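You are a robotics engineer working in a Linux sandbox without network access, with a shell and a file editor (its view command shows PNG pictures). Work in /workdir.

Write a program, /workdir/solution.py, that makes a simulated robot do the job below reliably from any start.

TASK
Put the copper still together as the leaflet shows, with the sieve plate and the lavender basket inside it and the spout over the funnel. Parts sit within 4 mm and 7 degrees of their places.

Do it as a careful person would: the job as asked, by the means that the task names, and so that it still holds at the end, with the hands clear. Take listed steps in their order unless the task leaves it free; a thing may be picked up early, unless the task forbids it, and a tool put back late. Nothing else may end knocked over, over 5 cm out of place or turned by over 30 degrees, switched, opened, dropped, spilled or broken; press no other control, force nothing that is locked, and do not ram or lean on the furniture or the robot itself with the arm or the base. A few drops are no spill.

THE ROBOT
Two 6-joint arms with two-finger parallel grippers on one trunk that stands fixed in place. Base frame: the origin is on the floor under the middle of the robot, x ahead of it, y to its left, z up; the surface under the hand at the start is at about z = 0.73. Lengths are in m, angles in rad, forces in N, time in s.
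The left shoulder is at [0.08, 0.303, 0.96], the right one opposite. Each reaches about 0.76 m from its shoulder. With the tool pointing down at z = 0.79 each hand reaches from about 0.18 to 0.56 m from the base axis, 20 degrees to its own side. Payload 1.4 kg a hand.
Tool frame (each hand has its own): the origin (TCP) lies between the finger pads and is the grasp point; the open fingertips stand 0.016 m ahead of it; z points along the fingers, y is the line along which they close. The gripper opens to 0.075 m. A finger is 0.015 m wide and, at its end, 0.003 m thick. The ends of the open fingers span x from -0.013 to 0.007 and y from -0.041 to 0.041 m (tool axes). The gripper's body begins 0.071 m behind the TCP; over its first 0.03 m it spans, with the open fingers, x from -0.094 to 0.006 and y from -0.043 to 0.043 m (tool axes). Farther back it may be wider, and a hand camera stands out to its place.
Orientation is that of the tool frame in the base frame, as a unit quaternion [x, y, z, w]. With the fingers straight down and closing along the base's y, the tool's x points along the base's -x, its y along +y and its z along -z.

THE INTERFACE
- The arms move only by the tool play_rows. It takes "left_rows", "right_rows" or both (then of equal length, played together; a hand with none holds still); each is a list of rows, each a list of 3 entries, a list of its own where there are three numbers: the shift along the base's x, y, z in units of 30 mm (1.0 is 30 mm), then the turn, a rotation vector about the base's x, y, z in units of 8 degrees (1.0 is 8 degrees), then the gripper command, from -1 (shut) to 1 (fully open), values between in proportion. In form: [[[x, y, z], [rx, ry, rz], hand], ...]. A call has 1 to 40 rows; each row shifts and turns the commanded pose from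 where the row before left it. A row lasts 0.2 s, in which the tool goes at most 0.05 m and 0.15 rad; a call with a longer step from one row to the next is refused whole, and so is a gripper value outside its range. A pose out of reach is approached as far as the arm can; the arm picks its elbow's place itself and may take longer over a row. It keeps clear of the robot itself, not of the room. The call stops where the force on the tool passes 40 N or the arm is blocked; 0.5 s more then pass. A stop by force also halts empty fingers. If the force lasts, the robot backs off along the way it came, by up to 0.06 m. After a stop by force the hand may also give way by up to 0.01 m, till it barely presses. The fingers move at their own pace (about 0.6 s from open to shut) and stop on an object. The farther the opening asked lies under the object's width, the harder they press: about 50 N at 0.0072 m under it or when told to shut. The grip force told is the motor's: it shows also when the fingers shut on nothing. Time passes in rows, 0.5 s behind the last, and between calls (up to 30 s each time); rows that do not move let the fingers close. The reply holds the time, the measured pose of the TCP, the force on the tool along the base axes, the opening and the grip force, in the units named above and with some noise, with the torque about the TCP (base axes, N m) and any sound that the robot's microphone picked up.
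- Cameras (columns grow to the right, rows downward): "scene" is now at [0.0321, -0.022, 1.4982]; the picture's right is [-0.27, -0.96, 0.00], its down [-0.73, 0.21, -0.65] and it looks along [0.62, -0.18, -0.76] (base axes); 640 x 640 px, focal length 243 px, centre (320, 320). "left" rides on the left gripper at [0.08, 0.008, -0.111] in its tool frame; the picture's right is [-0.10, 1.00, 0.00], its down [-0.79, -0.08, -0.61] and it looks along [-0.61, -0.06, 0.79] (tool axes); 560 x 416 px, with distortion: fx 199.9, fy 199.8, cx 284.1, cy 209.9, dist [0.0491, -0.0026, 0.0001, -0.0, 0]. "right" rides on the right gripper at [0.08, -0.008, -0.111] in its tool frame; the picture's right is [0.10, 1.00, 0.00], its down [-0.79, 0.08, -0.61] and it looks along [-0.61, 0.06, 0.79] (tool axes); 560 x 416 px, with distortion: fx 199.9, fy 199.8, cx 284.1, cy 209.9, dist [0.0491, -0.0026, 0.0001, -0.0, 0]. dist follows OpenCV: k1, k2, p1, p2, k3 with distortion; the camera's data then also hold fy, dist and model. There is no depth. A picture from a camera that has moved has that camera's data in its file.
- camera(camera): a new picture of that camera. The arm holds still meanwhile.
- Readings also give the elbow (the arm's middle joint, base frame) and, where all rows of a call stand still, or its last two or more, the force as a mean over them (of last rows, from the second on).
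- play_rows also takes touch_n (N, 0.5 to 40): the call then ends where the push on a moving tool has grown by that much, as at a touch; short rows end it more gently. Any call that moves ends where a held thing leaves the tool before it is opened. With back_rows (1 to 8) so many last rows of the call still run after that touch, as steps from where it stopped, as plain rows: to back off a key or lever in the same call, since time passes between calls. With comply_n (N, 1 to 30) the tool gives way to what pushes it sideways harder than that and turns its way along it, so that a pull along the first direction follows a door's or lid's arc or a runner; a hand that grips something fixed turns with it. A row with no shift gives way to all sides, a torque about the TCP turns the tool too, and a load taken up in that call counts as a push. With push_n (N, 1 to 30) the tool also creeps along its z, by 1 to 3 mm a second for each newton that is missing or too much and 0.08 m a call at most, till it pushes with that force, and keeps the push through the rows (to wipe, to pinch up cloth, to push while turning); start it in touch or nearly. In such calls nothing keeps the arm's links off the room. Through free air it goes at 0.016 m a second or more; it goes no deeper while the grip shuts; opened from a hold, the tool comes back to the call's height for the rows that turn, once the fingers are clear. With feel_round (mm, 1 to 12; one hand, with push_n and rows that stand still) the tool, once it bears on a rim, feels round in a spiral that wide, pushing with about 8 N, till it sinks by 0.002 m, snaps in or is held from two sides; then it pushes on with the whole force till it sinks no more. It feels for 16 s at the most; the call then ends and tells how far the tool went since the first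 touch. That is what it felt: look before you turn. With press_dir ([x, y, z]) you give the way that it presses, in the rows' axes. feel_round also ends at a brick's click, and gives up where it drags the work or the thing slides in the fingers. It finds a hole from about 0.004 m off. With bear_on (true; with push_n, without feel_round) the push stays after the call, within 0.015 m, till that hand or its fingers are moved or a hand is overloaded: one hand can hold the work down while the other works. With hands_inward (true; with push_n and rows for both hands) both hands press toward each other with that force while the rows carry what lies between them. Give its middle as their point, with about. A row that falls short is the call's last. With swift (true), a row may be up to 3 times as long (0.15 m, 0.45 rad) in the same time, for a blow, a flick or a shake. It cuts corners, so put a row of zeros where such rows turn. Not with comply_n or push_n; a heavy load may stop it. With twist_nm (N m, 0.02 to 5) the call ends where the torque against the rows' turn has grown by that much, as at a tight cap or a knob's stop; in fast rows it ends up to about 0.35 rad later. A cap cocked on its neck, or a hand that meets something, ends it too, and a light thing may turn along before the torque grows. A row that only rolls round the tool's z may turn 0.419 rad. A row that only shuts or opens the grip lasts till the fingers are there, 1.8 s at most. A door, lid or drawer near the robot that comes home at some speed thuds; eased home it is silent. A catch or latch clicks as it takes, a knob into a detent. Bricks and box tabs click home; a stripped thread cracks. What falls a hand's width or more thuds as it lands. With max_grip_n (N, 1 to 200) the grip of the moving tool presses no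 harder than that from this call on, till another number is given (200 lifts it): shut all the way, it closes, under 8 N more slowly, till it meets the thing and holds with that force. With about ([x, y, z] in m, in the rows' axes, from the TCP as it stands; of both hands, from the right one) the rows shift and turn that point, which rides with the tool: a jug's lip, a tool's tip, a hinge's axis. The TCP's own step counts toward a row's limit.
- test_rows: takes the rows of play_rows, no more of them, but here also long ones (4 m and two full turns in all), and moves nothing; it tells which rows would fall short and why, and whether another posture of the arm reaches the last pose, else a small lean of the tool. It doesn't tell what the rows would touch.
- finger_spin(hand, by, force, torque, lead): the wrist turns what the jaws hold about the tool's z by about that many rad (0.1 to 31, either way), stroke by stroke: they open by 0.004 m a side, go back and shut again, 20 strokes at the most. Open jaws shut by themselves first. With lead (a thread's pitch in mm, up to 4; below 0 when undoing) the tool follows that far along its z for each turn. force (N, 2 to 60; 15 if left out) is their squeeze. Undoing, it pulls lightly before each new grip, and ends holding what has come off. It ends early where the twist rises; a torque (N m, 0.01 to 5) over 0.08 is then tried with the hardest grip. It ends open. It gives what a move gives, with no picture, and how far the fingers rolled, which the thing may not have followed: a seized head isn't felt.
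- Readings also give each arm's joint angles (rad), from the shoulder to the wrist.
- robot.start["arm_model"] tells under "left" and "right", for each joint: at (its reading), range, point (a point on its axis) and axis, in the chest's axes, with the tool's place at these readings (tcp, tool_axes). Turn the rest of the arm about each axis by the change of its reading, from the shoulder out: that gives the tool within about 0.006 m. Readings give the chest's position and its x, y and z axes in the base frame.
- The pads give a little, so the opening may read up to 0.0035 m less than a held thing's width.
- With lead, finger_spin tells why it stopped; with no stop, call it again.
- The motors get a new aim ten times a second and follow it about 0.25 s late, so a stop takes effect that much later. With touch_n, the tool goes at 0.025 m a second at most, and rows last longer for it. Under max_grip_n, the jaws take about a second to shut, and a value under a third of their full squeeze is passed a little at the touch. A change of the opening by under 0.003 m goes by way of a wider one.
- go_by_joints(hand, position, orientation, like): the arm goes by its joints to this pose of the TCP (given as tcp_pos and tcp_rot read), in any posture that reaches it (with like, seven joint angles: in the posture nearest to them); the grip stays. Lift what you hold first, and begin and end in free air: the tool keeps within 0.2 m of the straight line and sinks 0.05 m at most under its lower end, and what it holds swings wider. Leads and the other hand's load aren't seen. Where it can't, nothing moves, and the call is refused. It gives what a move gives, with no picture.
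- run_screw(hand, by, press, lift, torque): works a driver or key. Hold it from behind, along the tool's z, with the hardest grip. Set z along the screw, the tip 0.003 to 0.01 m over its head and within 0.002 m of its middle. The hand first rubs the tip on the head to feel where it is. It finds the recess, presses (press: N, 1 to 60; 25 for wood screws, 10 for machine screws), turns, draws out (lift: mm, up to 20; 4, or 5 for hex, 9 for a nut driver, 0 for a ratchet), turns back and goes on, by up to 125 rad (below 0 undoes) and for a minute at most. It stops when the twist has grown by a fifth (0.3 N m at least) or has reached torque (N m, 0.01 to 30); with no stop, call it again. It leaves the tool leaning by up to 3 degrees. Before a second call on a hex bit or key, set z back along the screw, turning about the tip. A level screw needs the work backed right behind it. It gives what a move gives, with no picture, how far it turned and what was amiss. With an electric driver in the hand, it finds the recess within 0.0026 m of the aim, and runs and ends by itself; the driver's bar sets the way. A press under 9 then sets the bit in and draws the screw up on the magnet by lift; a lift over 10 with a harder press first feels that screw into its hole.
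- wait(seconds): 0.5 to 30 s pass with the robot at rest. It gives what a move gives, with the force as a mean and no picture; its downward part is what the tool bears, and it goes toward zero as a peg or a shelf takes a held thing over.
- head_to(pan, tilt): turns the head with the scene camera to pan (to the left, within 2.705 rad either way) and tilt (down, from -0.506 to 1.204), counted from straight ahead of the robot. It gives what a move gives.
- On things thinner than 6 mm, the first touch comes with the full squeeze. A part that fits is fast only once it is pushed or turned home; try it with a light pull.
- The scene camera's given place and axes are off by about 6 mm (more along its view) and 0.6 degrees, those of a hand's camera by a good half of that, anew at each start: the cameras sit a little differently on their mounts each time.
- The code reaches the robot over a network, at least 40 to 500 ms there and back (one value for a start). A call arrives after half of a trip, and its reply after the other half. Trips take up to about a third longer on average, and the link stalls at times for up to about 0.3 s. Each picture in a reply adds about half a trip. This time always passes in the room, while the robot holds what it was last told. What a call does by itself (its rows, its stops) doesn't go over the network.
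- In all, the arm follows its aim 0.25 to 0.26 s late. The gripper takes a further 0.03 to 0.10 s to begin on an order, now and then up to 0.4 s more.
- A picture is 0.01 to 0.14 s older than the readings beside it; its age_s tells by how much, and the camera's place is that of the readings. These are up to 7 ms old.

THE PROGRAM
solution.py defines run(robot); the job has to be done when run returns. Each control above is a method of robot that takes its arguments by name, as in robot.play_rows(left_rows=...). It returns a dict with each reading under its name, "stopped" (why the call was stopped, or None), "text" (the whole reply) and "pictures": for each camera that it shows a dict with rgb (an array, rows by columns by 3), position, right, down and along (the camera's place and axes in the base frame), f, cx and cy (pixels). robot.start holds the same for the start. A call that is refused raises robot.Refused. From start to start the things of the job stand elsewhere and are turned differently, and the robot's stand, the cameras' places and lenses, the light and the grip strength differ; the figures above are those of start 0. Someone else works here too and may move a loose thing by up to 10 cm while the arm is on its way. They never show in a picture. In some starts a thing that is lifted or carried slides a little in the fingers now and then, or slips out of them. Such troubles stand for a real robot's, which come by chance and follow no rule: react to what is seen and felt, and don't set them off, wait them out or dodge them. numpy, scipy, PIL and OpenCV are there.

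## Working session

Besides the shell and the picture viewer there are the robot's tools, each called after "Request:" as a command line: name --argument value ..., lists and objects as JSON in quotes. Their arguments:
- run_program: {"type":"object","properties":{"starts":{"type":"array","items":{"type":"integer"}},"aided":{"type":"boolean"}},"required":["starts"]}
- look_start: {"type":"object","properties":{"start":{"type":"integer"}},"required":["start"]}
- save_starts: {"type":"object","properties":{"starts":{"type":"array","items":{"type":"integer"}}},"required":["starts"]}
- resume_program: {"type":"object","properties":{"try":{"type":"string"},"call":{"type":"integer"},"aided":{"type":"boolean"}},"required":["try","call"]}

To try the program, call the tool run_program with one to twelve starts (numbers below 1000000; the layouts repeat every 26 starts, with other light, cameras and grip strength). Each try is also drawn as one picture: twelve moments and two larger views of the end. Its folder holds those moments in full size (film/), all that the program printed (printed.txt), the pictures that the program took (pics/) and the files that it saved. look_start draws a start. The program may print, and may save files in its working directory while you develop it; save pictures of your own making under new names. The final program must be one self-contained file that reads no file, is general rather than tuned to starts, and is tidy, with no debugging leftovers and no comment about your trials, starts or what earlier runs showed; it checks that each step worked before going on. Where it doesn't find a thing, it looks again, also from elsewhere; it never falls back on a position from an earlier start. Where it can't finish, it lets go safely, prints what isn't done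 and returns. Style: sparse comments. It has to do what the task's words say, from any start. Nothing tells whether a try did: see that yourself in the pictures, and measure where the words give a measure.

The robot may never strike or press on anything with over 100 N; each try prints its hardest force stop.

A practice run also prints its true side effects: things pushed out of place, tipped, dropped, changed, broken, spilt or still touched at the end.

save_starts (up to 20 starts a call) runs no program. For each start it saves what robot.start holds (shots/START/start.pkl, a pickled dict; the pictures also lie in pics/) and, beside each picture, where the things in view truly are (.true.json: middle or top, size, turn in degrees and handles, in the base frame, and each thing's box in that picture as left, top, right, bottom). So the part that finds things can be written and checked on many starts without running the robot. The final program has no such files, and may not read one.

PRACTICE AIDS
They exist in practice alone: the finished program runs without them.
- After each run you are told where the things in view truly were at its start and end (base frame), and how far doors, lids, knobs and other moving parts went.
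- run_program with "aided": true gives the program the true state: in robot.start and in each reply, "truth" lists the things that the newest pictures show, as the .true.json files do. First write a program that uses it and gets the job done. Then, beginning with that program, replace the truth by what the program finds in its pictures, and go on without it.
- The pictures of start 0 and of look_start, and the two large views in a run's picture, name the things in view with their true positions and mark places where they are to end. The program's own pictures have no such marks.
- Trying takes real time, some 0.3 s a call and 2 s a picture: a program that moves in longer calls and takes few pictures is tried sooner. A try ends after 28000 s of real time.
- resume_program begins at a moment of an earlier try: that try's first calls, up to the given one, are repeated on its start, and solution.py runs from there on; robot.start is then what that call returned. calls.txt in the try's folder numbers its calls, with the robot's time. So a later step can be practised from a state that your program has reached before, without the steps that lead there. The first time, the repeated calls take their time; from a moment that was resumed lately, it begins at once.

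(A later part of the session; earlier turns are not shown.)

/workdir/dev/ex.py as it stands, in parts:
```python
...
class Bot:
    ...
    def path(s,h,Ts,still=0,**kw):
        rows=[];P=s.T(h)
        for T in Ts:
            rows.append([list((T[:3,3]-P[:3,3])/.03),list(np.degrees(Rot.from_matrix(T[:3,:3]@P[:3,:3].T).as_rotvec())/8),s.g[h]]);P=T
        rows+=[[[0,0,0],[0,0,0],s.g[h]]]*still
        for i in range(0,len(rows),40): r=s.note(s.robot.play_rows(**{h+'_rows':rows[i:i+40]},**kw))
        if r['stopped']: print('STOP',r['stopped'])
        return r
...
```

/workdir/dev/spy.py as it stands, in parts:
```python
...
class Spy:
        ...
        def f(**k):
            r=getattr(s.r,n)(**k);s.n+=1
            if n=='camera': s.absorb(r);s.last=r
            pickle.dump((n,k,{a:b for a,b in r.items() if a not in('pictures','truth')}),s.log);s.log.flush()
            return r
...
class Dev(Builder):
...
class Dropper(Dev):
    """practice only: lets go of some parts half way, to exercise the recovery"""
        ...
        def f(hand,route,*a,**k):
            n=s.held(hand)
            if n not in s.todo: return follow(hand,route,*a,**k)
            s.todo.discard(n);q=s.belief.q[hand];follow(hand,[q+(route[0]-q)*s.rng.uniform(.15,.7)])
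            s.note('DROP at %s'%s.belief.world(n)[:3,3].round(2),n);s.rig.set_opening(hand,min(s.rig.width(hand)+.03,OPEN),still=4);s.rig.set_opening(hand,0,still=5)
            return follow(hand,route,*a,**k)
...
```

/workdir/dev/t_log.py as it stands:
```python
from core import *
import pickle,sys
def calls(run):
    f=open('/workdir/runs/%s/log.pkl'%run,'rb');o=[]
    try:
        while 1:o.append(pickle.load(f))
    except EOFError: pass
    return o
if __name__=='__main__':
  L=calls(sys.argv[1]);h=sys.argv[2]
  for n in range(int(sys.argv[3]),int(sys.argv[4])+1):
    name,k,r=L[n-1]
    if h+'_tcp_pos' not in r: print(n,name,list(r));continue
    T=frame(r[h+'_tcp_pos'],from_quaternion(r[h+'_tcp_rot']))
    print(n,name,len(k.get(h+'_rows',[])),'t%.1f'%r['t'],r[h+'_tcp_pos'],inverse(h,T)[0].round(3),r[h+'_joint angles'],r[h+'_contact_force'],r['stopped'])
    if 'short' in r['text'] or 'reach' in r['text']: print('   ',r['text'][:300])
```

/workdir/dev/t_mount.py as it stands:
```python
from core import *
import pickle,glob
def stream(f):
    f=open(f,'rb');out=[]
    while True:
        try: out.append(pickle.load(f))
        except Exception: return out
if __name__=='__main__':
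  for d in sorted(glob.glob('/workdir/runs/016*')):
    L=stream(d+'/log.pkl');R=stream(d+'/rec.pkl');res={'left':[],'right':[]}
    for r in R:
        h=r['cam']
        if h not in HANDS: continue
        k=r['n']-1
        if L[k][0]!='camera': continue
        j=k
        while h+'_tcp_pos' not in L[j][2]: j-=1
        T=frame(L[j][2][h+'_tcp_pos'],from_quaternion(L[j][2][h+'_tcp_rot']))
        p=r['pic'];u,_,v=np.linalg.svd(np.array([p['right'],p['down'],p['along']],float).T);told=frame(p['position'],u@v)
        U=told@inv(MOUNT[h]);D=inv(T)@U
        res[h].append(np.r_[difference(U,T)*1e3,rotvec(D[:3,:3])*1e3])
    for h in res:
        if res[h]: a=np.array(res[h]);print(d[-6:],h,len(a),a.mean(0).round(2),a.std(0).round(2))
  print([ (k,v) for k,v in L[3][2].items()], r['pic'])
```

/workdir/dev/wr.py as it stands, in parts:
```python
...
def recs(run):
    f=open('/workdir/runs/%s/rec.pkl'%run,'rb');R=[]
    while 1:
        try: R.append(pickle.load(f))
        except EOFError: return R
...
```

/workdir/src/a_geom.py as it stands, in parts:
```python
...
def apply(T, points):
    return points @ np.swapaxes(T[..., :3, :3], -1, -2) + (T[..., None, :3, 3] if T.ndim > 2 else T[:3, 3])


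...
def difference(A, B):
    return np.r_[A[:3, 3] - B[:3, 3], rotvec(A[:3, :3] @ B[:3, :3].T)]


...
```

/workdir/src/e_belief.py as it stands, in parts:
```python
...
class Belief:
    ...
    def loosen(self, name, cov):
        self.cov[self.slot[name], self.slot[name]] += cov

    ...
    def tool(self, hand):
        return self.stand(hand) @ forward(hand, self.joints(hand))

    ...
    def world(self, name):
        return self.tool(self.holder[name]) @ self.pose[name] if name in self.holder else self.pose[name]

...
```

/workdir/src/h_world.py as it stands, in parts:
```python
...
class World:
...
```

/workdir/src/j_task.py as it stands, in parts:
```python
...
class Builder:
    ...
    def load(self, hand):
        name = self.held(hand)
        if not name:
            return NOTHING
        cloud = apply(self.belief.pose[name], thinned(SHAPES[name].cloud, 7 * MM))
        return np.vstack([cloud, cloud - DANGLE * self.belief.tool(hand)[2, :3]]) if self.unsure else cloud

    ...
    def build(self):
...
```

```bash
cd /workdir/dev; cat replay.py; cat z.py; cat wr.py; cat core.py; cat ed.py; ls ../runs/026_start7 | grep -v jpg; ls ../runs/026_start7/pics | head -5; ls -la ../src ../runs/026_start7/start.pkl
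```

```text
from spy import *
from t_mount import stream
import glob,json,os
class Replay:
    def __init__(s,d):
        s.L=stream(d+'/log.pkl');s.P=sorted(f for f in glob.glob(d+'/pics/*.png') if '/000_' not in f);s.k=0;s.p=0
        n=int(d.split('start')[1]);s.start=pickle.load(open(d+'/start.pkl' if os.path.exists(d+'/start.pkl') else f'/workdir/shots/{n}/start.pkl','rb'));s.layout=n%26
    def __getattr__(s,n):
        def f(**k):
            name,args,r=s.L[s.k];s.k+=1;r=dict(r);assert name==n,(name,n,s.k)
            if n=='camera':
                f=s.P[s.p];s.p+=1;j=json.load(open(f[:-3]+'json'));j['rgb']=cv2.imread(f)[...,::-1];r['pictures']={k['camera']:j}
            return r
        return f
def surveyed(d):
    b=Builder(Replay(d));keep={}
    f=b.world.find_parts
    def g(names,clues): keep['clues']=clues;keep['stage']=pickle.dumps(b.belief);f(names,clues)
    b.world.find_parts=g;b.survey();b.world.find_parts=f;return b,keep
if __name__=='__main__':
    import sys
    TR=pickle.load(open('truths.pkl','rb'))
    for d in sorted(glob.glob('/workdir/runs/'+sys.argv[1])):
        b,keep=surveyed(d);B=b.belief;tr=TR[b.rig.robot.layout];G=B.pose['base']@inv(truth_pose(tr['base']));out=d[-10:]
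        for n in PARTS:
            if n not in B.pose: out+=' | %s T%d MISSING'%(n,tr[n]['tilt']);continue
            T=B.pose[n];U=G@truth_pose(tr[n]);sh=SHAPES[n]
            e=norm(apply(T,sh.centre)-apply(U,sh.centre))*1e3 if not tr[n]['tilt'] or n!='bucket' else norm(apply(T,sh.centre)-apply(G,np.array(tr[n]['centre'])))*1e3
            a=tilt_of(T)/DEG;y=wrap(yaw_of(T)-yaw_of(U),2*np.pi/max(PARTS[n].ways,1))/DEG*(PARTS[n].ways>0 and not tr[n]['tilt'])
            if e>6 or abs(a-tr[n]['tilt'])>3 or abs(y)>4 or b.world.log[n][2]<.5: out+=' | %s e%.0f t%.0f/%d y%.0f s%.2f %.2f'%(n,e,a,tr[n]['tilt'],y,*b.world.log[n][:2])
        print(out,flush=True)
"""zoomed raw+overlay crops of recorded views: z.py run name n1 n2 ..."""
from spy import *
from t_mount import stream
from show import *
import sys,glob,json
def views(run,ns=None):
    d='/workdir/runs/'+run;L=[l[0] for l in stream(d+'/log.pkl')];P=sorted((f for f in glob.glob(d+'/pics/*.png') if '/000_' not in f),key=lambda f:int(f.split('/')[-1].split('_')[0]))
    for r in stream(d+'/rec.pkl'):
        if ns is not None and r['n'] not in ns: continue
        f=P[L[:r['n']].count('camera')-1];pic=dict(r['pic']);pic['rgb']=cv2.imread(f)[...,::-1]
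        v=View(r['cam'],pic);v.pose,v.width,v.q,v.white=r['pose'],r['width'],r['q'],r['white']
        v.fixed=[(f"{h}:{s}" if h==v.name else ':',sh,r['tools'][h]@frame(Y*s*v.width[h]/2)) for h in HANDS for s,sh in FINGERS.items()]+[(':',PALM,r['tools'][h]) for h in HANDS]
        v.blockers=[(n,SHAPES[n],T) for n,T in r['things'].items()]+v.fixed
        yield r,v
if __name__=='__main__':
    ims=[];name=sys.argv[2];rad=float(sys.argv[3])*MM
    for r,v in views(sys.argv[1],[int(a) for a in sys.argv[4:]]):
        c=apply(r['things'][name],SHAPES[name].centre*(1,1,.6));p=v.project(c)[0];k=rad*v.f[0]/((c-v.pose[:3,3])@v.pose[:3,2])
        for dots in (0,1):
            im=draw(v,300/(2*k),(p[0]-k,p[1]-k,p[0]+k+1,p[1]+k+1),dots=dots)[:300,:300][::-1,::-1].copy();cv2.putText(im,'%d %s'%(r['n'],r['tag']),(3,15),0,.5,(0,255,255),1);ims.append(im)
    sheet('/workdir/pics/a.png',ims,4)
from t_plan import *
def recs(run):
    f=open('/workdir/runs/%s/rec.pkl'%run,'rb');R=[]
    while 1:
        try: R.append(pickle.load(f))
        except EOFError: return R
def world_at(run,n):
    r=[r for r in recs(run) if r['n']<=n][-1];W=world(int(run.split('start')[1])%26);B=W.belief
    for k in list(B.pose):
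        if k not in r['things']: del B.pose[k]
    for k,T in r['things'].items(): B.pose[k]=T
    for k in PARTS:
        if k in B.pose and W.ready_for(k) and W.inside(k): W.seated.add(k)
    return W
for _f in ['a_geom','b_arm','c_shapes','d_view','e_belief','f_rig','g_find','h_world','i_plan','j_task']: exec(compile(open(f'/workdir/src/{_f}.py').read(),_f+'.py','exec'))
np.set_printoptions(precision=4,suppress=True,linewidth=170)
def sub(f,a,b,cnt=1):
    f='/workdir/src/'+f;s=open(f).read();assert s.count(a)>=1,(f,a[:60]);open(f,'w').write(s.replace(a,b) if cnt==0 else s.replace(a,b,cnt))
def between(f,a,b,new):
    f='/workdir/src/'+f;s=open(f).read();i=s.index(a);j=s.index(b,i) if b else len(s);open(f,'w').write(s[:i]+new+s[j:])
J,W,P,V,B,F,R='j_task.py','h_world.py','i_plan.py','d_view.py','e_belief.py','g_find.py','f_rig.py'
calls.txt
film
film.png
log.pkl
notes.txt
pics
printed.txt
rec.pkl
solution.py
start.pkl
000_left.json
000_left.png
000_right.json
000_right.png
000_scene.json
-rw-r--r-- 1 agent agent 2633620 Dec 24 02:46 ../runs/026_start7/start.pkl

../src:
total 152
drwxr-xr-x 2 agent agent  4096 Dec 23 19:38 .
drwxr-xr-x 8 agent agent  4096 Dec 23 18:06 ..
-rw-r--r-- 1 agent agent 13912 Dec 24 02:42 a_geom.py
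-rw-r--r-- 1 agent agent  3343 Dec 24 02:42 b_arm.py
-rw-r--r-- 1 agent agent  7789 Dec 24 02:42 c_shapes.py
-rw-r--r-- 1 agent agent  9158 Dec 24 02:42 d_view.py
-rw-r--r-- 1 agent agent 11651 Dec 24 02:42 e_belief.py
-rw-r--r-- 1 agent agent  3686 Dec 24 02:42 f_rig.py
-rw-r--r-- 1 agent agent  8489 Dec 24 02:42 g_find.py
-rw-r--r-- 1 agent agent 23439 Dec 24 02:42 h_world.py
-rw-r--r-- 1 agent agent 18172 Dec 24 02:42 i_plan.py
-rw-r--r-- 1 agent agent 32015 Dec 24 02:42 j_task.py
```

```bash
mkdir -p /tmp/rp && cd /tmp/rp && cat > /workdir/dev/t_rp.py <<'E'
"""replays a run and pickles belief + view before chosen looks"""
import sys,os;sys.path.insert(0,'/workdir/dev')
from replay import *
import spy
run=sys.argv[1];ns=[int(a) for a in sys.argv[3:]]
class R2(Replay):
    class Refused(Exception):pass
rb=R2('/workdir/runs/'+run)
rb.P=sorted(rb.P,key=lambda f:int(f.split('/')[-1].split('_')[0]))
d=Dropper(rb,lambda g:['swan','flask','pillar']) if sys.argv[2]=='drop' else Dev(rb)
d.note=lambda *a,**k:None;d.last_view=None
ob=d.world.observe
def observe(view):
    if d.spy.n in ns:
        pickle.dump((d.belief,view),open('/workdir/dev/snap_%s_%d.pkl'%(run,d.spy.n),'wb'))
    ob(view)
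    if d.spy.n in ns: print(d.spy.n,{k:(round(a,2),int(b)) for k,(a,b) in view.seen.items()},flush=True)
    if d.spy.n>=max(ns): os._exit(0)
d.world.observe=observe
d.build()
E
(time OMP_NUM_THREADS=1 OPENBLAS_NUM_THREADS=1 python /workdir/dev/t_rp.py 026_start7 drop 303 305 307 329 371 421) 2>&1 | tail -30
```

```text
Setback: not found: coil
Setback: the flask slipped out of the fingers
Setback: the pillar slipped out of the fingers
303 {'table': (np.float64(0.56), 13), 'base': (np.float64(0.65), 9), 'boiler board': (np.float64(0.64), 55), 'helmet': (np.float64(0.82), 9), 'boiler': (np.float64(0.72), 74), 'burner': (np.float64(0.68), 102), 'sieve': (np.float64(0.79), 103), 'column': (np.float64(0.65), 72), 'right:1': (np.float64(0.76), 79), 'right:-1': (np.float64(0.72), 80)}
305 {'table': (np.float64(0.25), 13), 'base': (np.float64(0.17), 174), 'leaflet': (np.float64(0.54), 51), 'funnel': (np.float64(0.25), 51), 'burner': (np.float64(0.65), 102), 'sieve': (np.float64(0.2), 37), 'flask': (np.float64(0.02), 13), 'pillar': (np.float64(0.34), 54), 'right:1': (np.float64(0.77), 79), 'right:-1': (np.float64(0.76), 80)}
Setback: the seat of the burner has moved
307 {'table': (np.float64(0.35), 21), 'base': (np.float64(0.11), 277), 'leaflet': (np.float64(0.35), 77), 'cooler board': (np.float64(0.22), 146), 'funnel': (np.float64(0.14), 92), 'swan': (np.float64(0.04), 27), 'thermometer': (np.float64(0.02), 45), 'burner': (np.float64(0.66), 102), 'bucket': (np.float64(0.23), 81), 'coil': (np.float64(0.14), 18), 'flask': (np.float64(0.01), 15), 'pillar': (np.float64(0.16), 21), 'right:1': (np.float64(0.64), 79), 'right:-1': (np.float64(0.79), 80)}
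329 {'table': (np.float64(0.14), 13), 'base': (np.float64(0.26), 179), 'leaflet': (np.float64(0.61), 49), 'funnel': (np.float64(0.31), 44), 'burner': (np.float64(0.66), 102), 'sieve': (np.float64(0.36), 15), 'pillar': (np.float64(0.13), 38), 'right:1': (np.float64(0.74), 79), 'right:-1': (np.float64(0.74), 80)}
Setback: the seat of the burner has moved
371 {'table': (np.float64(0.09), 14), 'base': (np.float64(0.28), 168), 'leaflet': (np.float64(0.3), 49), 'funnel': (np.float64(0.21), 34), 'burner': (np.float64(0.62), 99), 'sieve': (np.float64(0.2), 45), 'pillar': (np.float64(0.21), 36), 'right:1': (np.float64(0.72), 79), 'right:-1': (np.float64(0.76), 79)}
Setback: the seat of the burner has moved
421 {'table': (np.float64(0.08), 13), 'base': (np.float64(0.14), 159), 'leaflet': (np.float64(0.63), 49), 'funnel': (np.float64(0.27), 34), 'burner': (np.float64(0.66), 99), 'sieve': (np.float64(0.17), 42), 'pillar': (np.float64(0.23), 32), 'right:1': (np.float64(0.75), 80), 'right:-1': (np.float64(0.77), 79)}

real	2m10.123s
user	2m8.955s
sys	0m0.688s
```

```bash
cd /workdir/dev; cat > t_clar.py <<'E'
from wr import *
import glob
rows=[]
for d in sorted(glob.glob('/workdir/runs/02[3-6]_*')):
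    try: R=recs(d.split('/')[-1])
    except Exception as e: continue
    for r in R:
        s=np.array([v for n,v in r['seen'].items() if ':' not in n and n not in r['holder']]).reshape(-1,2)
        if s[:,1].sum()>0 and r['cam'] in HANDS: rows.append((s[:,0]@s[:,1]/s[:,1].sum(),s[:,1].sum(),len(s),d.split('/')[-1],r['n'],r['tag'],r['name'],r['q'][r['cam']][2]))
c=np.array([r[0] for r in rows]);print(len(c),np.percentile(c,[.5,1,2,5,10,50,90]).round(2))
e=np.array([r[7] for r in rows])
for a,b in((0,.6),(.6,.8),(.8,1),(1,1.4),(1.4,3)): k=(e>a)&(e<=b);print(a,b,k.sum(),np.percentile(c[k],[5,25,50]).round(2))
for r in sorted(rows)[:70]: print('%.2f %4d %d %s %d %s %s q2 %.2f'%r)
E
python t_clar.py
```

```text
3583 [0.37 0.44 0.52 0.57 0.61 0.67 0.72]
0 0.6 8 [0.2  0.25 0.44]
0.6 0.8 102 [0.41 0.63 0.66]
0.8 1 258 [0.52 0.63 0.67]
1 1.4 1244 [0.59 0.64 0.67]
1.4 3 1971 [0.58 0.64 0.67]
0.15  559 8 026_start7 423 inspect base q2 0.95
0.17  823 11 026_start7 307 inspect base q2 1.00
0.17  349 7 026_start7 544 over burner q2 0.51
0.21  767 11 025_start2 72 inspect base q2 1.40
0.22  814 11 026_start7 546 inspect base q2 0.96
0.24  330 6 026_start7 421 over burner q2 0.49
0.25  332 7 026_start7 373 near burner q2 0.63
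0.25  395 7 026_start7 305 over burner q2 0.49
0.25  348 6 026_start7 371 over burner q2 0.63
0.26  114 2 024_start21 514 lifted helmet q2 1.71
0.27  925 12 026_start2 108 inspect basket q2 2.06
0.27 1202 16 026_start2 86 inspect thermometer q2 2.37
0.29  316 6 026_start7 331 near burner q2 0.67
0.30  339 6 026_start7 329 over burner q2 0.65
0.32  800 11 026_start2 72 inspect flask q2 1.39
0.33  729 10 026_start6 769 near swan q2 2.06
0.35   52 1 025_start24 572 lifted helmet q2 0.85
0.36  690 11 026_start7 218 inspect pillar q2 0.63
0.37  731 11 025_start2 78 search base q2 1.39
0.38  528 4 026_start10 386 at grasp boiler q2 1.69
0.39  528 4 026_start10 399 at grasp boiler q2 1.70
0.39  496 4 026_start10 440 at grasp boiler q2 1.87
0.39  524 4 026_start10 427 at grasp boiler q2 1.68
0.39  525 4 026_start10 413 at grasp boiler q2 1.69
0.40  244 4 024_start19 45 lifted flask q2 0.52
0.40  530 4 026_start10 454 at grasp boiler q2 1.69
0.41  717 12 026_start7 529 inspect pillar q2 0.63
0.42  537 4 026_start10 382 hover boiler q2 1.67
0.42  538 4 024_start10 259 hover boiler q2 1.67
0.42  490 4 026_start10 436 hover boiler q2 1.87
0.42  738 10 025_start25 584 inspect helmet q2 0.80
0.42  528 4 024_start10 264 at grasp boiler q2 1.70
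0.43  538 4 026_start10 395 hover boiler q2 1.67
0.43   34 2 026_start2 805 over swan q2 2.17
0.44  532 4 026_start10 468 at grasp boiler q2 1.68
0.44  392 5 024_start19 33 inspect flask q2 0.71
0.44  570 7 026_start7 178 search pillar q2 0.73
0.45 1265 14 025_start2 74 inspect base q2 2.47
0.45   64 2 024_start16 264 lifted boiler q2 1.19
0.45 1164 14 025_start2 70 inspect base q2 1.16
0.45  536 4 026_start10 408 hover boiler q2 1.66
0.46  784 9 025_start2 87 inspect sieve q2 1.54
0.46  789 10 025_start2 67 down flask q2 1.53
0.46  245 3 026_start10 474 lifted boiler q2 1.68
0.46  144 2 025_start24 338 inspect helmet q2 1.02
0.47  347 4 024_start21 575 left swan q2 0.86
0.47  190 3 024_start21 319 lifted boiler q2 1.04
0.47  152 2 025_start24 165 inspect helmet q2 1.01
0.47  884 12 025_start2 91 inspect base q2 1.44
0.47  328 5 024_start19 37 hover flask q2 0.58
0.48  603 8 026_start7 220 inspect pillar q2 0.85
0.48  918 14 025_start2 89 inspect sieve q2 1.91
0.48  757 11 025_start24 466 at grasp column q2 1.00
0.48  383 7 026_start2 766 near swan q2 1.46
0.48  544 4 026_start10 449 hover boiler q2 1.66
0.49  154 2 025_start24 115 inspect helmet q2 1.00
0.49  545 4 026_start10 422 hover boiler q2 1.68
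0.49  545 4 026_start10 463 hover boiler q2 1.68
0.49  236 4 024_start19 41 at grasp flask q2 0.56
0.50 1248 13 025_start2 93 inspect base q2 1.67
0.50  459 6 026_start6 918 at grasp swan q2 2.29
0.50  534 10 025_start24 470 lifted column q2 0.97
0.50  346 5 026_start10 39 inspect flask q2 1.56
0.51  515 7 025_start5 555 inspect column q2 0.83
0.51  517 7 025_start5 569 inspect column q2 0.82
0.51  340 5 025_start5 365 lifted boiler q2 1.21
0.51 1287 14 025_start2 95 inspect base q2 1.67
0.51  355 4 024_start21 309 hover boiler q2 0.99
0.51  406 4 024_start21 315 at grasp boiler q2 1.07
0.52  697 9 026_start2 82 inspect coil q2 0.67
```

```bash
cd /workdir/dev; cat > t_rl.py <<'E'
from spy import *
import copy,sys
def clar(seen,B): 
    s=np.array([v for n,v in seen.items() if ':' not in n and n not in B.holder]).reshape(-1,2);return s[:,0]@s[:,1]/(s[:,1].sum()+1e-9)
def show(e): return 'Z %s P %s G %s S %s %s L %s'%((e[ZEROS]/DEG).round(1),(e[PLAY]*1e3).round(1),e[GIVE].round(3),(e[17:20]*1e3).round(1),(e[20:23]/DEG).round(1),(e[23:26]*1e3).round(1))
for n in sys.argv[2:]:
    B,v=pickle.load(open('snap_%s_%s.pkl'%(sys.argv[1],n),'rb'));h=v.name
    print(n,'q',B.q[h].round(2));print('  ',show(B.error[h]));print('   sd',show(np.sqrt(np.diag(B.cov)[B.slot[h]])));print('   left',show(B.error['left']))
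    T0=B.tool(h)
    for share in (0,.1,.3,1):
        W=World();W.belief=copy.deepcopy(B);W.belief.loosen(h,share*ARM_PRIOR);W.observe(v)
        print('  ',share,'clar %.2f'%clar(v.seen,B),(difference(W.belief.tool(h),T0)*([1e3]*3+[1/DEG]*3)).round(1),show(W.belief.error[h]))
E
python t_rl.py 026_start7 303 305 307 329 371 421
```

```text
303 q [ 0.95  0.95  1.21  1.08 -0.    0.61]
   Z [ 0.8  0.7 -0.2 -6.1  1.  -0.7] P [-1.8  0.4 -0.2 -0.6 -0.1  0.8] G [-0.006  0.009 -0.044 -0.007 -0.005] S [-10.8  -5.1   2.3] [-0.1 -1.   0. ] L [-0.5 -2.4  4.4]
   sd Z [0.1 0.1 0.1 0.  0.  0. ] P [1.5 0.7 1.1 1.4 1.1 1.1] G [0.001 0.003 0.009 0.013 0.049] S [0.8 1.1 0.3] [0. 0. 0.] L [0.1 0.  0.1]
   left Z [ 0.3  0.5  0.4 -2.7  1.6  1.6] P [ 0.  0. -0.  0. -0.  0.] G [-0.003  0.002 -0.     0.005 -0.003] S [-2.4 -0.8  0.1] [-0.2 -1.3  0. ] L [ 1.3 -2.2  2.2]
   0 clar 0.71 [ 1.  -0.4 -0.   0.  -0.  -0.1] Z [ 0.8  0.7 -0.2 -6.1  1.  -0.7] P [-4.   0.7 -0.6 -1.2 -0.3  1.3] G [-0.006  0.009 -0.043 -0.007 -0.004] S [-10.8  -5.1   2.3] [-0.1 -1.   0. ] L [-0.5 -2.4  4.4]
   0.1 clar 0.72 [ 1.6 -0.5  0.5  0.3  0.  -0. ] Z [ 0.6  0.7 -0.2 -6.2  1.2 -0.5] P [-2.2  0.4 -0.1 -0.6 -0.1  0.9] G [-0.006  0.009 -0.044 -0.007 -0.005] S [-10.5  -5.8   2.3] [-0.1 -1.   0. ] L [-0.3 -2.4  5.6]
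   0.3 clar 0.72 [ 1.6 -0.8  1.5  0.5 -0.1 -0.1] Z [ 0.6  0.5 -0.1 -6.4  1.3 -0.6] P [-2.   0.4 -0.1 -0.6 -0.1  0.8] G [-0.006  0.009 -0.044 -0.007 -0.005] S [-10.9  -6.6   2.3] [-0.1 -1.   0. ] L [-0.6 -2.3  6.5]
   1 clar 0.71 [ 1.6 -0.9  1.7  0.8 -0.3 -0.2] Z [ 0.6  0.5 -0.  -6.6  1.3 -0.7] P [-1.9  0.4 -0.2 -0.6 -0.1  0.8] G [-0.006  0.009 -0.044 -0.007 -0.005] S [-11.5  -7.4   2.2] [-0.1 -1.1  0. ] L [-1.1 -1.9  7. ]
305 q [ 0.36  1.27  0.49  1.46 -0.01 -1.94]
   Z [ 0.8  0.7 -0.2 -6.1  1.  -0.7] P [-0.  0. -0. -0. -0.  0.] G [-0.006  0.009 -0.043 -0.007 -0.004] S [-10.8  -5.1   2.3] [-0.1 -1.   0. ] L [-0.5 -2.4  4.4]
   sd Z [0.1 0.1 0.1 0.  0.  0. ] P [1.8 0.8 1.2 1.5 1.2 1.2] G [0.001 0.003 0.009 0.013 0.049] S [0.8 1.1 0.3] [0. 0. 0.] L [0.1 0.  0.1]
   left Z [ 0.3  0.5  0.4 -2.7  1.6  1.6] P [ 0.  0. -0.  0. -0.  0.] G [-0.003  0.002 -0.     0.005 -0.003] S [-2.4 -0.8  0.1] [-0.2 -1.3  0. ] L [ 1.3 -2.2  2.2]
   0 clar 0.25 [-0.9  0.1  0.2 -0.1  0.1  0. ] Z [ 0.8  0.7 -0.2 -6.1  1.  -0.7] P [ 0.9 -0.8  0.4  3.3 -0.7 -0.4] G [-0.006  0.009 -0.045 -0.005 -0.003] S [-10.8  -5.1   2.3] [-0.1 -1.   0. ] L [-0.5 -2.4  4.4]
   0.1 clar 0.57 [-8.7 -5.7  1.2  0.5  0.8 -0.5] Z [ 0.5  0.5  0.2 -5.5  1.7 -0.8] P [-0.7 -0.1  0.1  0.1  0.1 -0. ] G [-0.006  0.009 -0.044 -0.007 -0.004] S [-17.6  -8.6   1.6] [-0.  -1.1  0. ] L [-0.8 -2.4  7. ]
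   0.3 clar 0.59 [-9.4 -6.   2.4  0.7  0.3 -0.5] Z [ 0.4  0.4  0.2 -6.   1.7 -0.9] P [-0.3 -0.   0.1  0.   0.  -0. ] G [-0.006  0.009 -0.044 -0.007 -0.004] S [-20.4  -9.8   1. ] [-0.  -1.1  0. ] L [-1.  -2.   7.1]
   1 clar 0.71 [-11.1  -3.2   3.2  -0.4  -0.4  -0. ] Z [ 1.   0.3  0.2 -5.9  0.6 -0.9] P [ 0.1 -0.   0.   0.  -0.  -0. ] G [-0.006  0.009 -0.043 -0.007 -0.004] S [-21.4  -8.7   1. ] [-0.1 -1.3  0. ] L [-1.1 -1.7  7. ]
307 q [ 0.39  0.92  1.    1.24 -0.34 -1.18]
   Z [ 0.8  0.7 -0.2 -6.1  1.  -0.7] P [ 0.  -0.   0.   0.1 -0.  -0. ] G [-0.006  0.009 -0.045 -0.005 -0.003] S [-10.8  -5.1   2.3] [-0.1 -1.   0. ] L [-0.5 -2.4  4.4]
   sd Z [0.1 0.1 0.1 0.  0.  0. ] P [1.8 0.8 1.2 1.5 1.2 1.2] G [0.001 0.003 0.009 0.013 0.049] S [0.8 1.1 0.3] [0. 0. 0.] L [0.1 0.  0.1]
   left Z [ 0.3  0.5  0.4 -2.7  1.6  1.6] P [ 0.  0. -0.  0. -0.  0.] G [-0.003  0.002 -0.     0.005 -0.003] S [-2.4 -0.8  0.1] [-0.2 -1.3  0. ] L [ 1.3 -2.2  2.2]
   0 clar 0.17 [ 0.6 -0.1 -0.1  0.1 -0.1 -0.1] Z [ 0.8  0.7 -0.2 -6.1  1.  -0.7] P [-1.2  0.3 -0.3 -1.7  1.7 -0.3] G [-0.006  0.009 -0.045 -0.005 -0.003] S [-10.8  -5.1   2.3] [-0.1 -1.   0. ] L [-0.5 -2.4  4.4]
   0.1 clar 0.17 [ 0.5 -0.   2.1  0.6  0.1  0.1] Z [ 0.6  0.6 -0.3 -6.   1.6 -0.5] P [-0.3 -0.1 -0.   0.1  0.1  0. ] G [-0.006  0.009 -0.046 -0.005 -0.003] S [-10.4  -5.5   2.6] [-0.1 -1.   0. ] L [-0.5 -2.   4.9]
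   0.3 clar 0.70 [-25.3 -10.3 -19.2  -2.4   4.3  -0.2] Z [ 1.   1.4  1.8 -4.2  0.5 -1.1] P [ 0.2  0.   0.3  0.3 -0.  -0. ] G [-0.006  0.009 -0.046 -0.005 -0.003] S [-17.7  -7.5   0.2] [-0.3 -0.6  0. ] L [-1.3 -2.1  6.7]
   1 clar 0.59 [-25.1 -10.3 -19.2  -2.6   4.2  -0.4] Z [ 1.   1.4  1.8 -4.2  0.3 -1.3] P [ 0.1  0.   0.2  0.2 -0.  -0. ] G [-0.006  0.009 -0.045 -0.005 -0.003] S [-17.7  -7.2   0.2] [-0.3 -0.7  0. ] L [-1.7 -1.4  6.6]
329 q [ 0.36  1.21  0.65  1.38 -0.02 -1.95]
   Z [ 0.8  0.8 -0.2 -6.1  1.1 -0.6] P [-0.  0.  0. -0.  0. -0.] G [-0.006  0.01  -0.031  0.    -0.009] S [-10.8  -5.    2.4] [-0.1 -1.   0. ] L [-0.5 -2.4  4.4]
   sd Z [0.1 0.1 0.1 0.  0.  0. ] P [1.8 0.8 1.2 1.5 1.2 1.2] G [0.001 0.003 0.008 0.011 0.049] S [0.8 1.1 0.3] [0. 0. 0.] L [0.1 0.  0.1]
   left Z [ 0.3  0.5  0.4 -2.7  1.6  1.6] P [ 0.  0. -0.  0. -0.  0.] G [-0.003  0.002 -0.     0.004 -0.003] S [-2.4 -0.8  0.1] [-0.2 -1.3  0. ] L [ 1.3 -2.2  2.1]
   0 clar 0.30 [ 0.2 -3.2 -0.7 -0.2  0.3 -0.4] Z [ 0.8  0.8 -0.2 -6.1  1.1 -0.6] P [-5.2  0.4  1.5  3.2 -1.3 -1.2] G [-0.006  0.01  -0.032  0.002 -0.006] S [-10.7  -5.    2.4] [-0.1 -1.   0. ] L [-0.5 -2.4  4.4]
   0.1 clar 0.76 [-7.3 -2.4  0.6 -0.3  0.4  0.1] Z [ 0.8  0.6  0.2 -5.7  0.9 -0.7] P [ 0.1 -0.   0.2  0.1 -0.  -0. ] G [-0.007  0.01  -0.031  0.    -0.009] S [-15.6  -6.7   2.1] [-0.1 -1.1  0. ] L [-0.7 -2.5  6.9]
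   0.3 clar 0.76 [-7.5 -2.3  0.8 -0.5  0.3  0. ] Z [ 0.9  0.6  0.2 -5.7  0.8 -0.8] P [ 0.1 -0.   0.1  0.  -0.  -0. ] G [-0.007  0.01  -0.031  0.    -0.009] S [-15.7  -6.5   2.1] [-0.1 -1.1  0. ] L [-0.8 -2.2  7. ]
   1 clar 0.76 [-7.5 -2.4  0.8 -0.6  0.3 -0. ] Z [ 0.9  0.5  0.2 -5.6  0.6 -0.8] P [ 0.1 -0.   0.   0.  -0.  -0. ] G [-0.007  0.01  -0.031  0.    -0.009] S [-15.6  -6.3   2.2] [-0.1 -1.2  0. ] L [-0.9 -1.9  7. ]
371 q [ 0.37  1.22  0.63  1.41 -0.02 -1.94]
   Z [ 0.7  0.8 -0.2 -6.1  1.1 -0.6] P [-0.  0. -0. -0.  0.  0.] G [-0.007  0.01  -0.03   0.002 -0.004] S [-10.7  -4.9   2.4] [-0.1 -1.   0. ] L [-0.4 -2.4  4.4]
   sd Z [0.1 0.1 0.1 0.  0.  0. ] P [1.8 0.8 1.2 1.5 1.2 1.2] G [0.001 0.003 0.007 0.011 0.049] S [0.8 1.  0.2] [0. 0. 0.] L [0.1 0.  0. ]
   left Z [ 0.3  0.5  0.5 -2.7  1.6  1.6] P [ 0.  0.  0.  0. -0.  0.] G [-0.002  0.002  0.     0.001 -0.003] S [-2.4 -0.8  0.1] [-0.2 -1.3  0. ] L [ 1.3 -2.2  2.1]
   0 clar 0.25 [ 0.2 -2.1 -0.5 -0.1  0.2 -0.2] Z [ 0.7  0.8 -0.2 -6.1  1.1 -0.6] P [-3.8  0.4  1.1  1.5  0.1  0.7] G [-0.006  0.01  -0.031  0.001 -0.005] S [-10.7  -4.9   2.4] [-0.1 -1.   0. ] L [-0.4 -2.4  4.4]
   0.1 clar 0.57 [-8.3 -4.9 -0.1  0.2  0.9 -0.4] Z [ 0.5  0.6  0.3 -5.6  1.5 -0.7] P [-0.5 -0.   0.2  0.1  0.1 -0. ] G [-0.007  0.011 -0.031  0.001 -0.004] S [-16.1  -7.6   2. ] [-0.1 -1.1  0. ] L [-0.7 -2.4  7.2]
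   0.3 clar 0.73 [-9.6 -2.6  0.9 -0.6  0.4  0.1] Z [ 0.9  0.5  0.3 -5.6  0.7 -0.7] P [ 0.1 -0.   0.1  0.  -0.  -0. ] G [-0.007  0.01  -0.03   0.002 -0.004] S [-17.2  -6.9   2. ] [-0.1 -1.2  0. ] L [-0.8 -2.1  7.2]
   1 clar 0.73 [-9.7 -2.7  0.9 -0.8  0.4 -0. ] Z [ 1.   0.5  0.3 -5.6  0.6 -0.9] P [ 0.1 -0.   0.   0.  -0.  -0. ] G [-0.007  0.01  -0.03   0.002 -0.004] S [-17.2  -6.7   2. ] [-0.1 -1.2  0. ] L [-1.  -1.6  7.2]
421 q [ 0.37  1.29  0.49  1.48 -0.01 -1.95]
   Z [ 0.7  0.8 -0.2 -6.2  1.1 -0.6] P [-0.  0. -0. -0.  0.  0.] G [-0.007  0.011 -0.031 -0.002 -0.005] S [-10.7  -4.8   2.4] [-0.1 -1.   0. ] L [-0.4 -2.4  4.4]
   sd Z [0.1 0.1 0.1 0.  0.  0. ] P [1.8 0.8 1.2 1.5 1.2 1.2] G [0.001 0.003 0.007 0.01  0.049] S [0.8 1.  0.2] [0. 0. 0.] L [0. 0. 0.]
   left Z [ 0.3  0.5  0.5 -2.7  1.6  1.6] P [ 0.  0.  0.  0. -0.  0.] G [-0.002  0.002 -0.    -0.001 -0.003] S [-2.5 -0.8  0.1] [-0.2 -1.3  0. ] L [ 1.3 -2.2  2.1]
   0 clar 0.24 [-1.   0.7 -1.  -0.1  0.1  0.1] Z [ 0.7  0.8 -0.2 -6.1  1.1 -0.6] P [ 1.9  1.1  1.3  0.4 -0.2  0.2] G [-0.006  0.011 -0.031 -0.002 -0.006] S [-10.7  -4.8   2.4] [-0.1 -1.   0. ] L [-0.4 -2.4  4.4]
   0.1 clar 0.58 [-9.4 -5.2  1.1  0.1  1.5 -0.1] Z [ 0.5  0.6  0.2 -4.9  1.7 -0.4] P [-0.5 -0.   0.1  0.3  0.1  0. ] G [-0.007  0.011 -0.032 -0.003 -0.006] S [-14.9  -7.2   2.5] [-0.1 -1.1  0. ] L [-0.3 -2.2  6. ]
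   0.3 clar 0.57 [-10.   -5.2   2.    0.1   1.1  -0.3] Z [ 0.5  0.5  0.2 -5.1  1.6 -0.6] P [-0.2 -0.   0.1  0.1  0.  -0. ] G [-0.007  0.011 -0.031 -0.003 -0.006] S [-16.7  -7.7   2.2] [-0.1 -1.1  0. ] L [-0.8 -2.1  7. ]
   1 clar 0.72 [-11.6  -3.8   2.5  -0.6   0.   -0.1] Z [ 0.9  0.4  0.2 -5.7  0.6 -0.9] P [ 0.1 -0.   0.   0.  -0.  -0. ] G [-0.007  0.011 -0.031 -0.002 -0.005] S [-20.6  -8.1   1.6] [-0.1 -1.3  0. ] L [-1.1 -1.7  7. ]
```

```bash
cd /workdir/dev; cat > t_bt.py <<'E'
from wr import *
from t_log import calls
run=sys.argv[1];L=calls(run)
for r in recs(run):
    if int(sys.argv[2])<=r['n']<=int(sys.argv[3]) and r['holder']:
        n,h=next(iter(r['holder'].items()));F=r['truth']
        if n not in F or r['cam']!=h: continue
        bel=apply(r['things'][n],F[n]['size'][2]/2*Z);b=F.get('base')
        k=r['n']-2
        print(r['n'],r['tag'][:8],n,((bel-F[n]['centre'])*1e3).round(1),'base',((r['things']['base'][:2,3]-b['centre'][:2])*1e3).round(1) if b else '',r['q'][h].round(2),L[k][2].get(h+'_contact_force'),L[k][2].get(h+'_mean force'),'age',r['pic'].get('age_s'))
E
python t_bt.py 026_start7 260 430; grep -n "^30[3-8]\| 30[3-8]" ../runs/026_start7/calls.txt | head | cut -c1-200
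```

```text
274 lifted burner [6.7 4.4 0.9] base [12.4  5.8] [-0.09  0.9   1.32  0.98 -0.03  0.58] [0.1, 0.2, -1.2] [-0.4, -0.27, -0.9] age 0.142
276 over burner [9.5 3.3 1.4] base [12.4  5.8] [-0.8   0.72  1.62  0.84 -0.05 -0.27] [1.1, 0.2, -1.0] [1.26, -1.29, -0.87] age 0.118
278 near burner [9.3 3.1 0.7] base [12.4  5.8] [-0.82  0.74  1.65  0.79 -0.04 -0.27] [1.0, 0.0, 0.8] [0.54, -0.19, -0.02] age 0.123
303 lifted burner [8.9 2.1 1.2] base [12.3  5.8] [ 0.95  0.95  1.21  1.08 -0.    0.61] [0.5, -0.2, -0.2] [-0.11, 0.18, -1.03] age 0.115
305 over burner [24.5 12.5  4.7] base [12.4  5.9] [ 0.36  1.27  0.49  1.46 -0.01 -1.94] [5.3, 1.4, -1.3] [0.69, 0.69, -0.81] age 0.131
307 inspect burner [32.9 14.6 17.9] base [9.8 5.4] [ 0.39  0.92  1.    1.24 -0.34 -1.18] [-2.9, -1.8, -2.4] [0.54, -0.08, -1.19] age 0.132
309 inspect burner [11.4  4.1  0.4] base [11.   5.4] [0.21 0.77 1.18 1.02 0.19 0.54] [1.0, -0.6, 0.6] [0.96, 0.41, -0.38] age 0.139
311 inspect burner [10.7  5.8  0.5] base [11.4  5.5] [ 0.54  0.83  1.17  1.16 -0.32  1.83] [-0.5, -1.2, 0.6] [0.6, 0.11, 0.38] age 0.13
313 inspect burner [11.2  4.6  1. ] base [11.4  5.6] [ 0.53  0.82  1.23  1.39 -0.32  1.02] [0.7, 0.9, -0.7] [1.5, 1.32, -0.42] age 0.118
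315 inspect burner [10.3  4.7 -0.2] base [11.4  5.6] [ 0.66  0.51  1.65  1.22 -0.69 -1.76] [1.4, 0.3, -1.1] [0.6, 0.33, -0.43] age 0.118
317 inspect burner [16.4  4.8  0.4] base [11.4  5.6] [-0.45  0.71  1.26  1.11 -0.35 -1.1 ] [0.4, 1.0, -0.1] [-0.3, 0.22, -0.62] age 0.127
319 inspect burner [16.5  3.2  1.1] base [11.4  5.6] [-0.62  0.68  1.32  1.02  0.23  0.85] [1.4, -1.1, 0.3] [0.17, -0.3, -0.85] age 0.127
321 inspect burner [10.8  3.5  0.8] base [11.4  5.6] [ 0.43  0.81  1.23  1.34  0.3  -1.19] [-0.3, 0.0, -1.1] [-0.2, -0.2, -0.31] age 0.115
323 inspect burner [ 9.6  2.9 -0.3] base [11.4  5.6] [ 0.89  0.51  1.6   1.   -0.31 -1.14] [0.6, 0.4, -0.8] [0.51, 0.62, -0.39] age 0.14
325 inspect burner [11.7  6.8 -0.1] base [11.5  5.5] [ 0.28  0.71  1.37  0.62 -0.49 -0.66] [-1.1, -0.2, -0.8] [0.39, 0.24, 0.07] age 0.118
327 inspect burner [13.2  4.4  0.6] base [11.5  5.5] [-0.18  0.82  1.17  0.79  0.53  0.82] [2.2, -1.4, -0.4] [-1.63, 0.52, -0.24] age 0.128
329 over burner [18.1  5.7  1.3] base [11.5  5.5] [ 0.36  1.21  0.65  1.38 -0.02 -1.95] [-0.2, -0.7, -0.2] [0.39, -0.19, -0.12] age 0.132
331 near burner [18.   5.7  1.4] base [11.5  5.6] [ 0.37  1.21  0.67  1.35 -0.01 -1.95] [-0.1, 0.2, -0.7] [-0.13, -0.19, -0.64] age 0.14
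333 inspect burner [11.6  5.8  0.2] base [11.6  5.9] [ 0.39  0.93  0.93  1.26 -0.32 -1.16] [0.9, -0.6, -0.8] [1.88, 0.78, -0.48] age 0.111
335 inspect burner [11.5  4.9 -0.1] base [11.5  5.8] [0.22 0.73 1.26 0.96 0.18 0.54] [1.4, 0.7, -1.2] [1.98, 0.88, -0.15] age 0.138
337 inspect burner [11.7  4.5  0.5] base [11.6  5.8] [0.18 0.71 1.26 0.95 0.11 0.32] [0.2, -0.3, -0.4] [-0.55, -0.16, -1.37] age 0.115
339 inspect burner [11.3  5.   0.1] base [11.6  5.8] [ 0.47  0.71  1.34  0.94 -0.69 -1.18] [-0.7, 0.2, 0.0] [-0.25, -0.15, -0.17] age 0.128
341 over burner [8.7 3.3 0.6] base [11.6  5.7] [ 0.86  0.95  1.18  1.1  -0.01 -0.48] [-0.9, -0.4, -0.7] [0.32, 0.24, 0.1] age 0.125
343 near burner [9.2 2.5 0.1] base [11.6  5.7] [ 0.86  0.98  1.21  1.05 -0.   -0.47] [0.4, -0.3, -0.2] [-0.73, -0.74, -0.03] age 0.136
369 lifted burner [9.  2.4 0.8] base [11.6  5.7] [ 0.97  0.94  1.24  1.07 -0.    0.74] [0.1, -0.3, -1.2] [0.78, 0.87, -1.3] age 0.129
371 over burner [20.8  8.1  1.6] base [11.5  5.7] [ 0.37  1.22  0.63  1.41 -0.02 -1.94] [-2.9, -2.1, -0.5] [-1.67, -0.88, -0.57] age 0.135
373 near burner [19.6  8.2  1.8] base [11.5  5.8] [ 0.36  1.23  0.63  1.37 -0.01 -1.95] [-2.4, -0.7, -0.7] [-0.75, 0.28, -0.23] age 0.117
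375 inspect burner [11.3  6.2  0.5] base [11.6  6. ] [ 0.38  0.93  0.94  1.25 -0.32 -1.16] [-2.1, -0.6, -1.0] [0.96, 0.33, -0.92] age 0.114
377 inspect burner [11.6  4.4  0.3] base [11.5  6. ] [0.22 0.74 1.24 0.97 0.19 0.54] [0.9, -0.6, -1.2] [1.91, 0.36, -0.26] age 0.121
379 inspect burner [11.7  4.7  0.5] base [11.6  5.9] [0.16 0.74 1.19 1.02 0.19 0.6 ] [-1.3, 1.2, -0.3] [-0.88, -0.34, -0.87] age 0.126
381 inspect burner [11.1  5.3  0.1] base [11.5  5.8] [ 0.47  0.72  1.34  0.94 -0.68 -1.17] [0.3, -0.1, 0.5] [0.16, -0.11, -0.3] age 0.12
383 inspect burner [11.4  4.2  0.3] base [11.5  5.8] [ 0.36  0.55  1.56  1.19 -0.37 -1.68] [0.1, 1.1, -0.3] [1.3, 0.36, -0.21] age 0.124
385 inspect burner [12.2  3.6  0.8] base [11.5  5.8] [0.15 0.24 1.99 0.71 0.11 0.34] [1.7, 0.8, -0.7] [1.81, 0.51, -0.48] age 0.118
387 inspect burner [9.5 2.9 1. ] base [11.6  5.8] [0.67 0.36 1.83 0.77 0.2  0.6 ] [-1.1, -0.8, -0.5] [-1.3, -0.47, -0.64] age 0.116
389 inspect burner [9.  2.3 0.1] base [11.6  5.9] [ 0.91  0.58  1.48  1.13 -0.35 -1.41] [-0.1, -1.5, 0.1] [-1.0, -1.94, -0.81] age 0.111
391 over burner [9.2 2.4 0.2] base [11.6  5.8] [ 0.85  0.94  1.23  1.06  0.   -0.59] [0.1, -0.8, -0.1] [-1.18, -1.15, -0.53] age 0.125
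393 near burner [9.7 2.8 0.5] base [11.6  5.8] [ 0.84  0.97  1.23  1.04  0.   -0.58] [0.1, -0.2, 0.6] [-1.23, -0.61, 0.25] age 0.123
419 lifted burner [9.4 1.7 1.9] base [11.6  5.8] [ 0.95  0.96  1.23  1.07 -0.    0.62] [-0.1, 0.9, -0.4] [-0.07, 0.07, -1.01] age 0.122
421 over burner [24.6 13.2  2.3] base [11.6  5.8] [ 0.37  1.29  0.49  1.48 -0.01 -1.95] [3.5, 1.4, -0.9] [0.45, 0.09, -0.22] age 0.134
423 inspect burner [29.9  5.1 14.1] base [12.5  5.2] [-0.    0.99  0.95  1.32  0.33 -1.59] [-2.8, 0.1, -1.2] [-0.98, -0.16, -0.9] age 0.117
425 inspect burner [10.5  6.   0.3] base [11.9  5.7] [ 0.6   0.77  1.22  1.09 -0.67 -1.32] [-0.6, -0.2, -0.1] [-1.36, -1.44, -0.46] age 0.124
427 inspect burner [11.6  2.9  0.2] base [11.7  6. ] [0.06 0.36 1.97 0.35 0.42 0.59] [0.8, -0.1, -0.2] [0.49, 0.27, -0.47] age 0.125
429 inspect burner [11.1  3.5  0.2] base [11.6  6.1] [0.1  0.38 1.96 0.25 0.25 0.34] [-0.6, -0.2, -0.8] [-0.95, -0.07, 0.02] age 0.138
113:113 307.5 s play_rows
114:114 307.8 s camera
303:303 688.8 s camera
304:304 697.2 s play_rows
305:305 697.5 s camera
306:306 701.8 s play_rows
307:307 702.1 s camera
308:308 707.6 s play_rows
```

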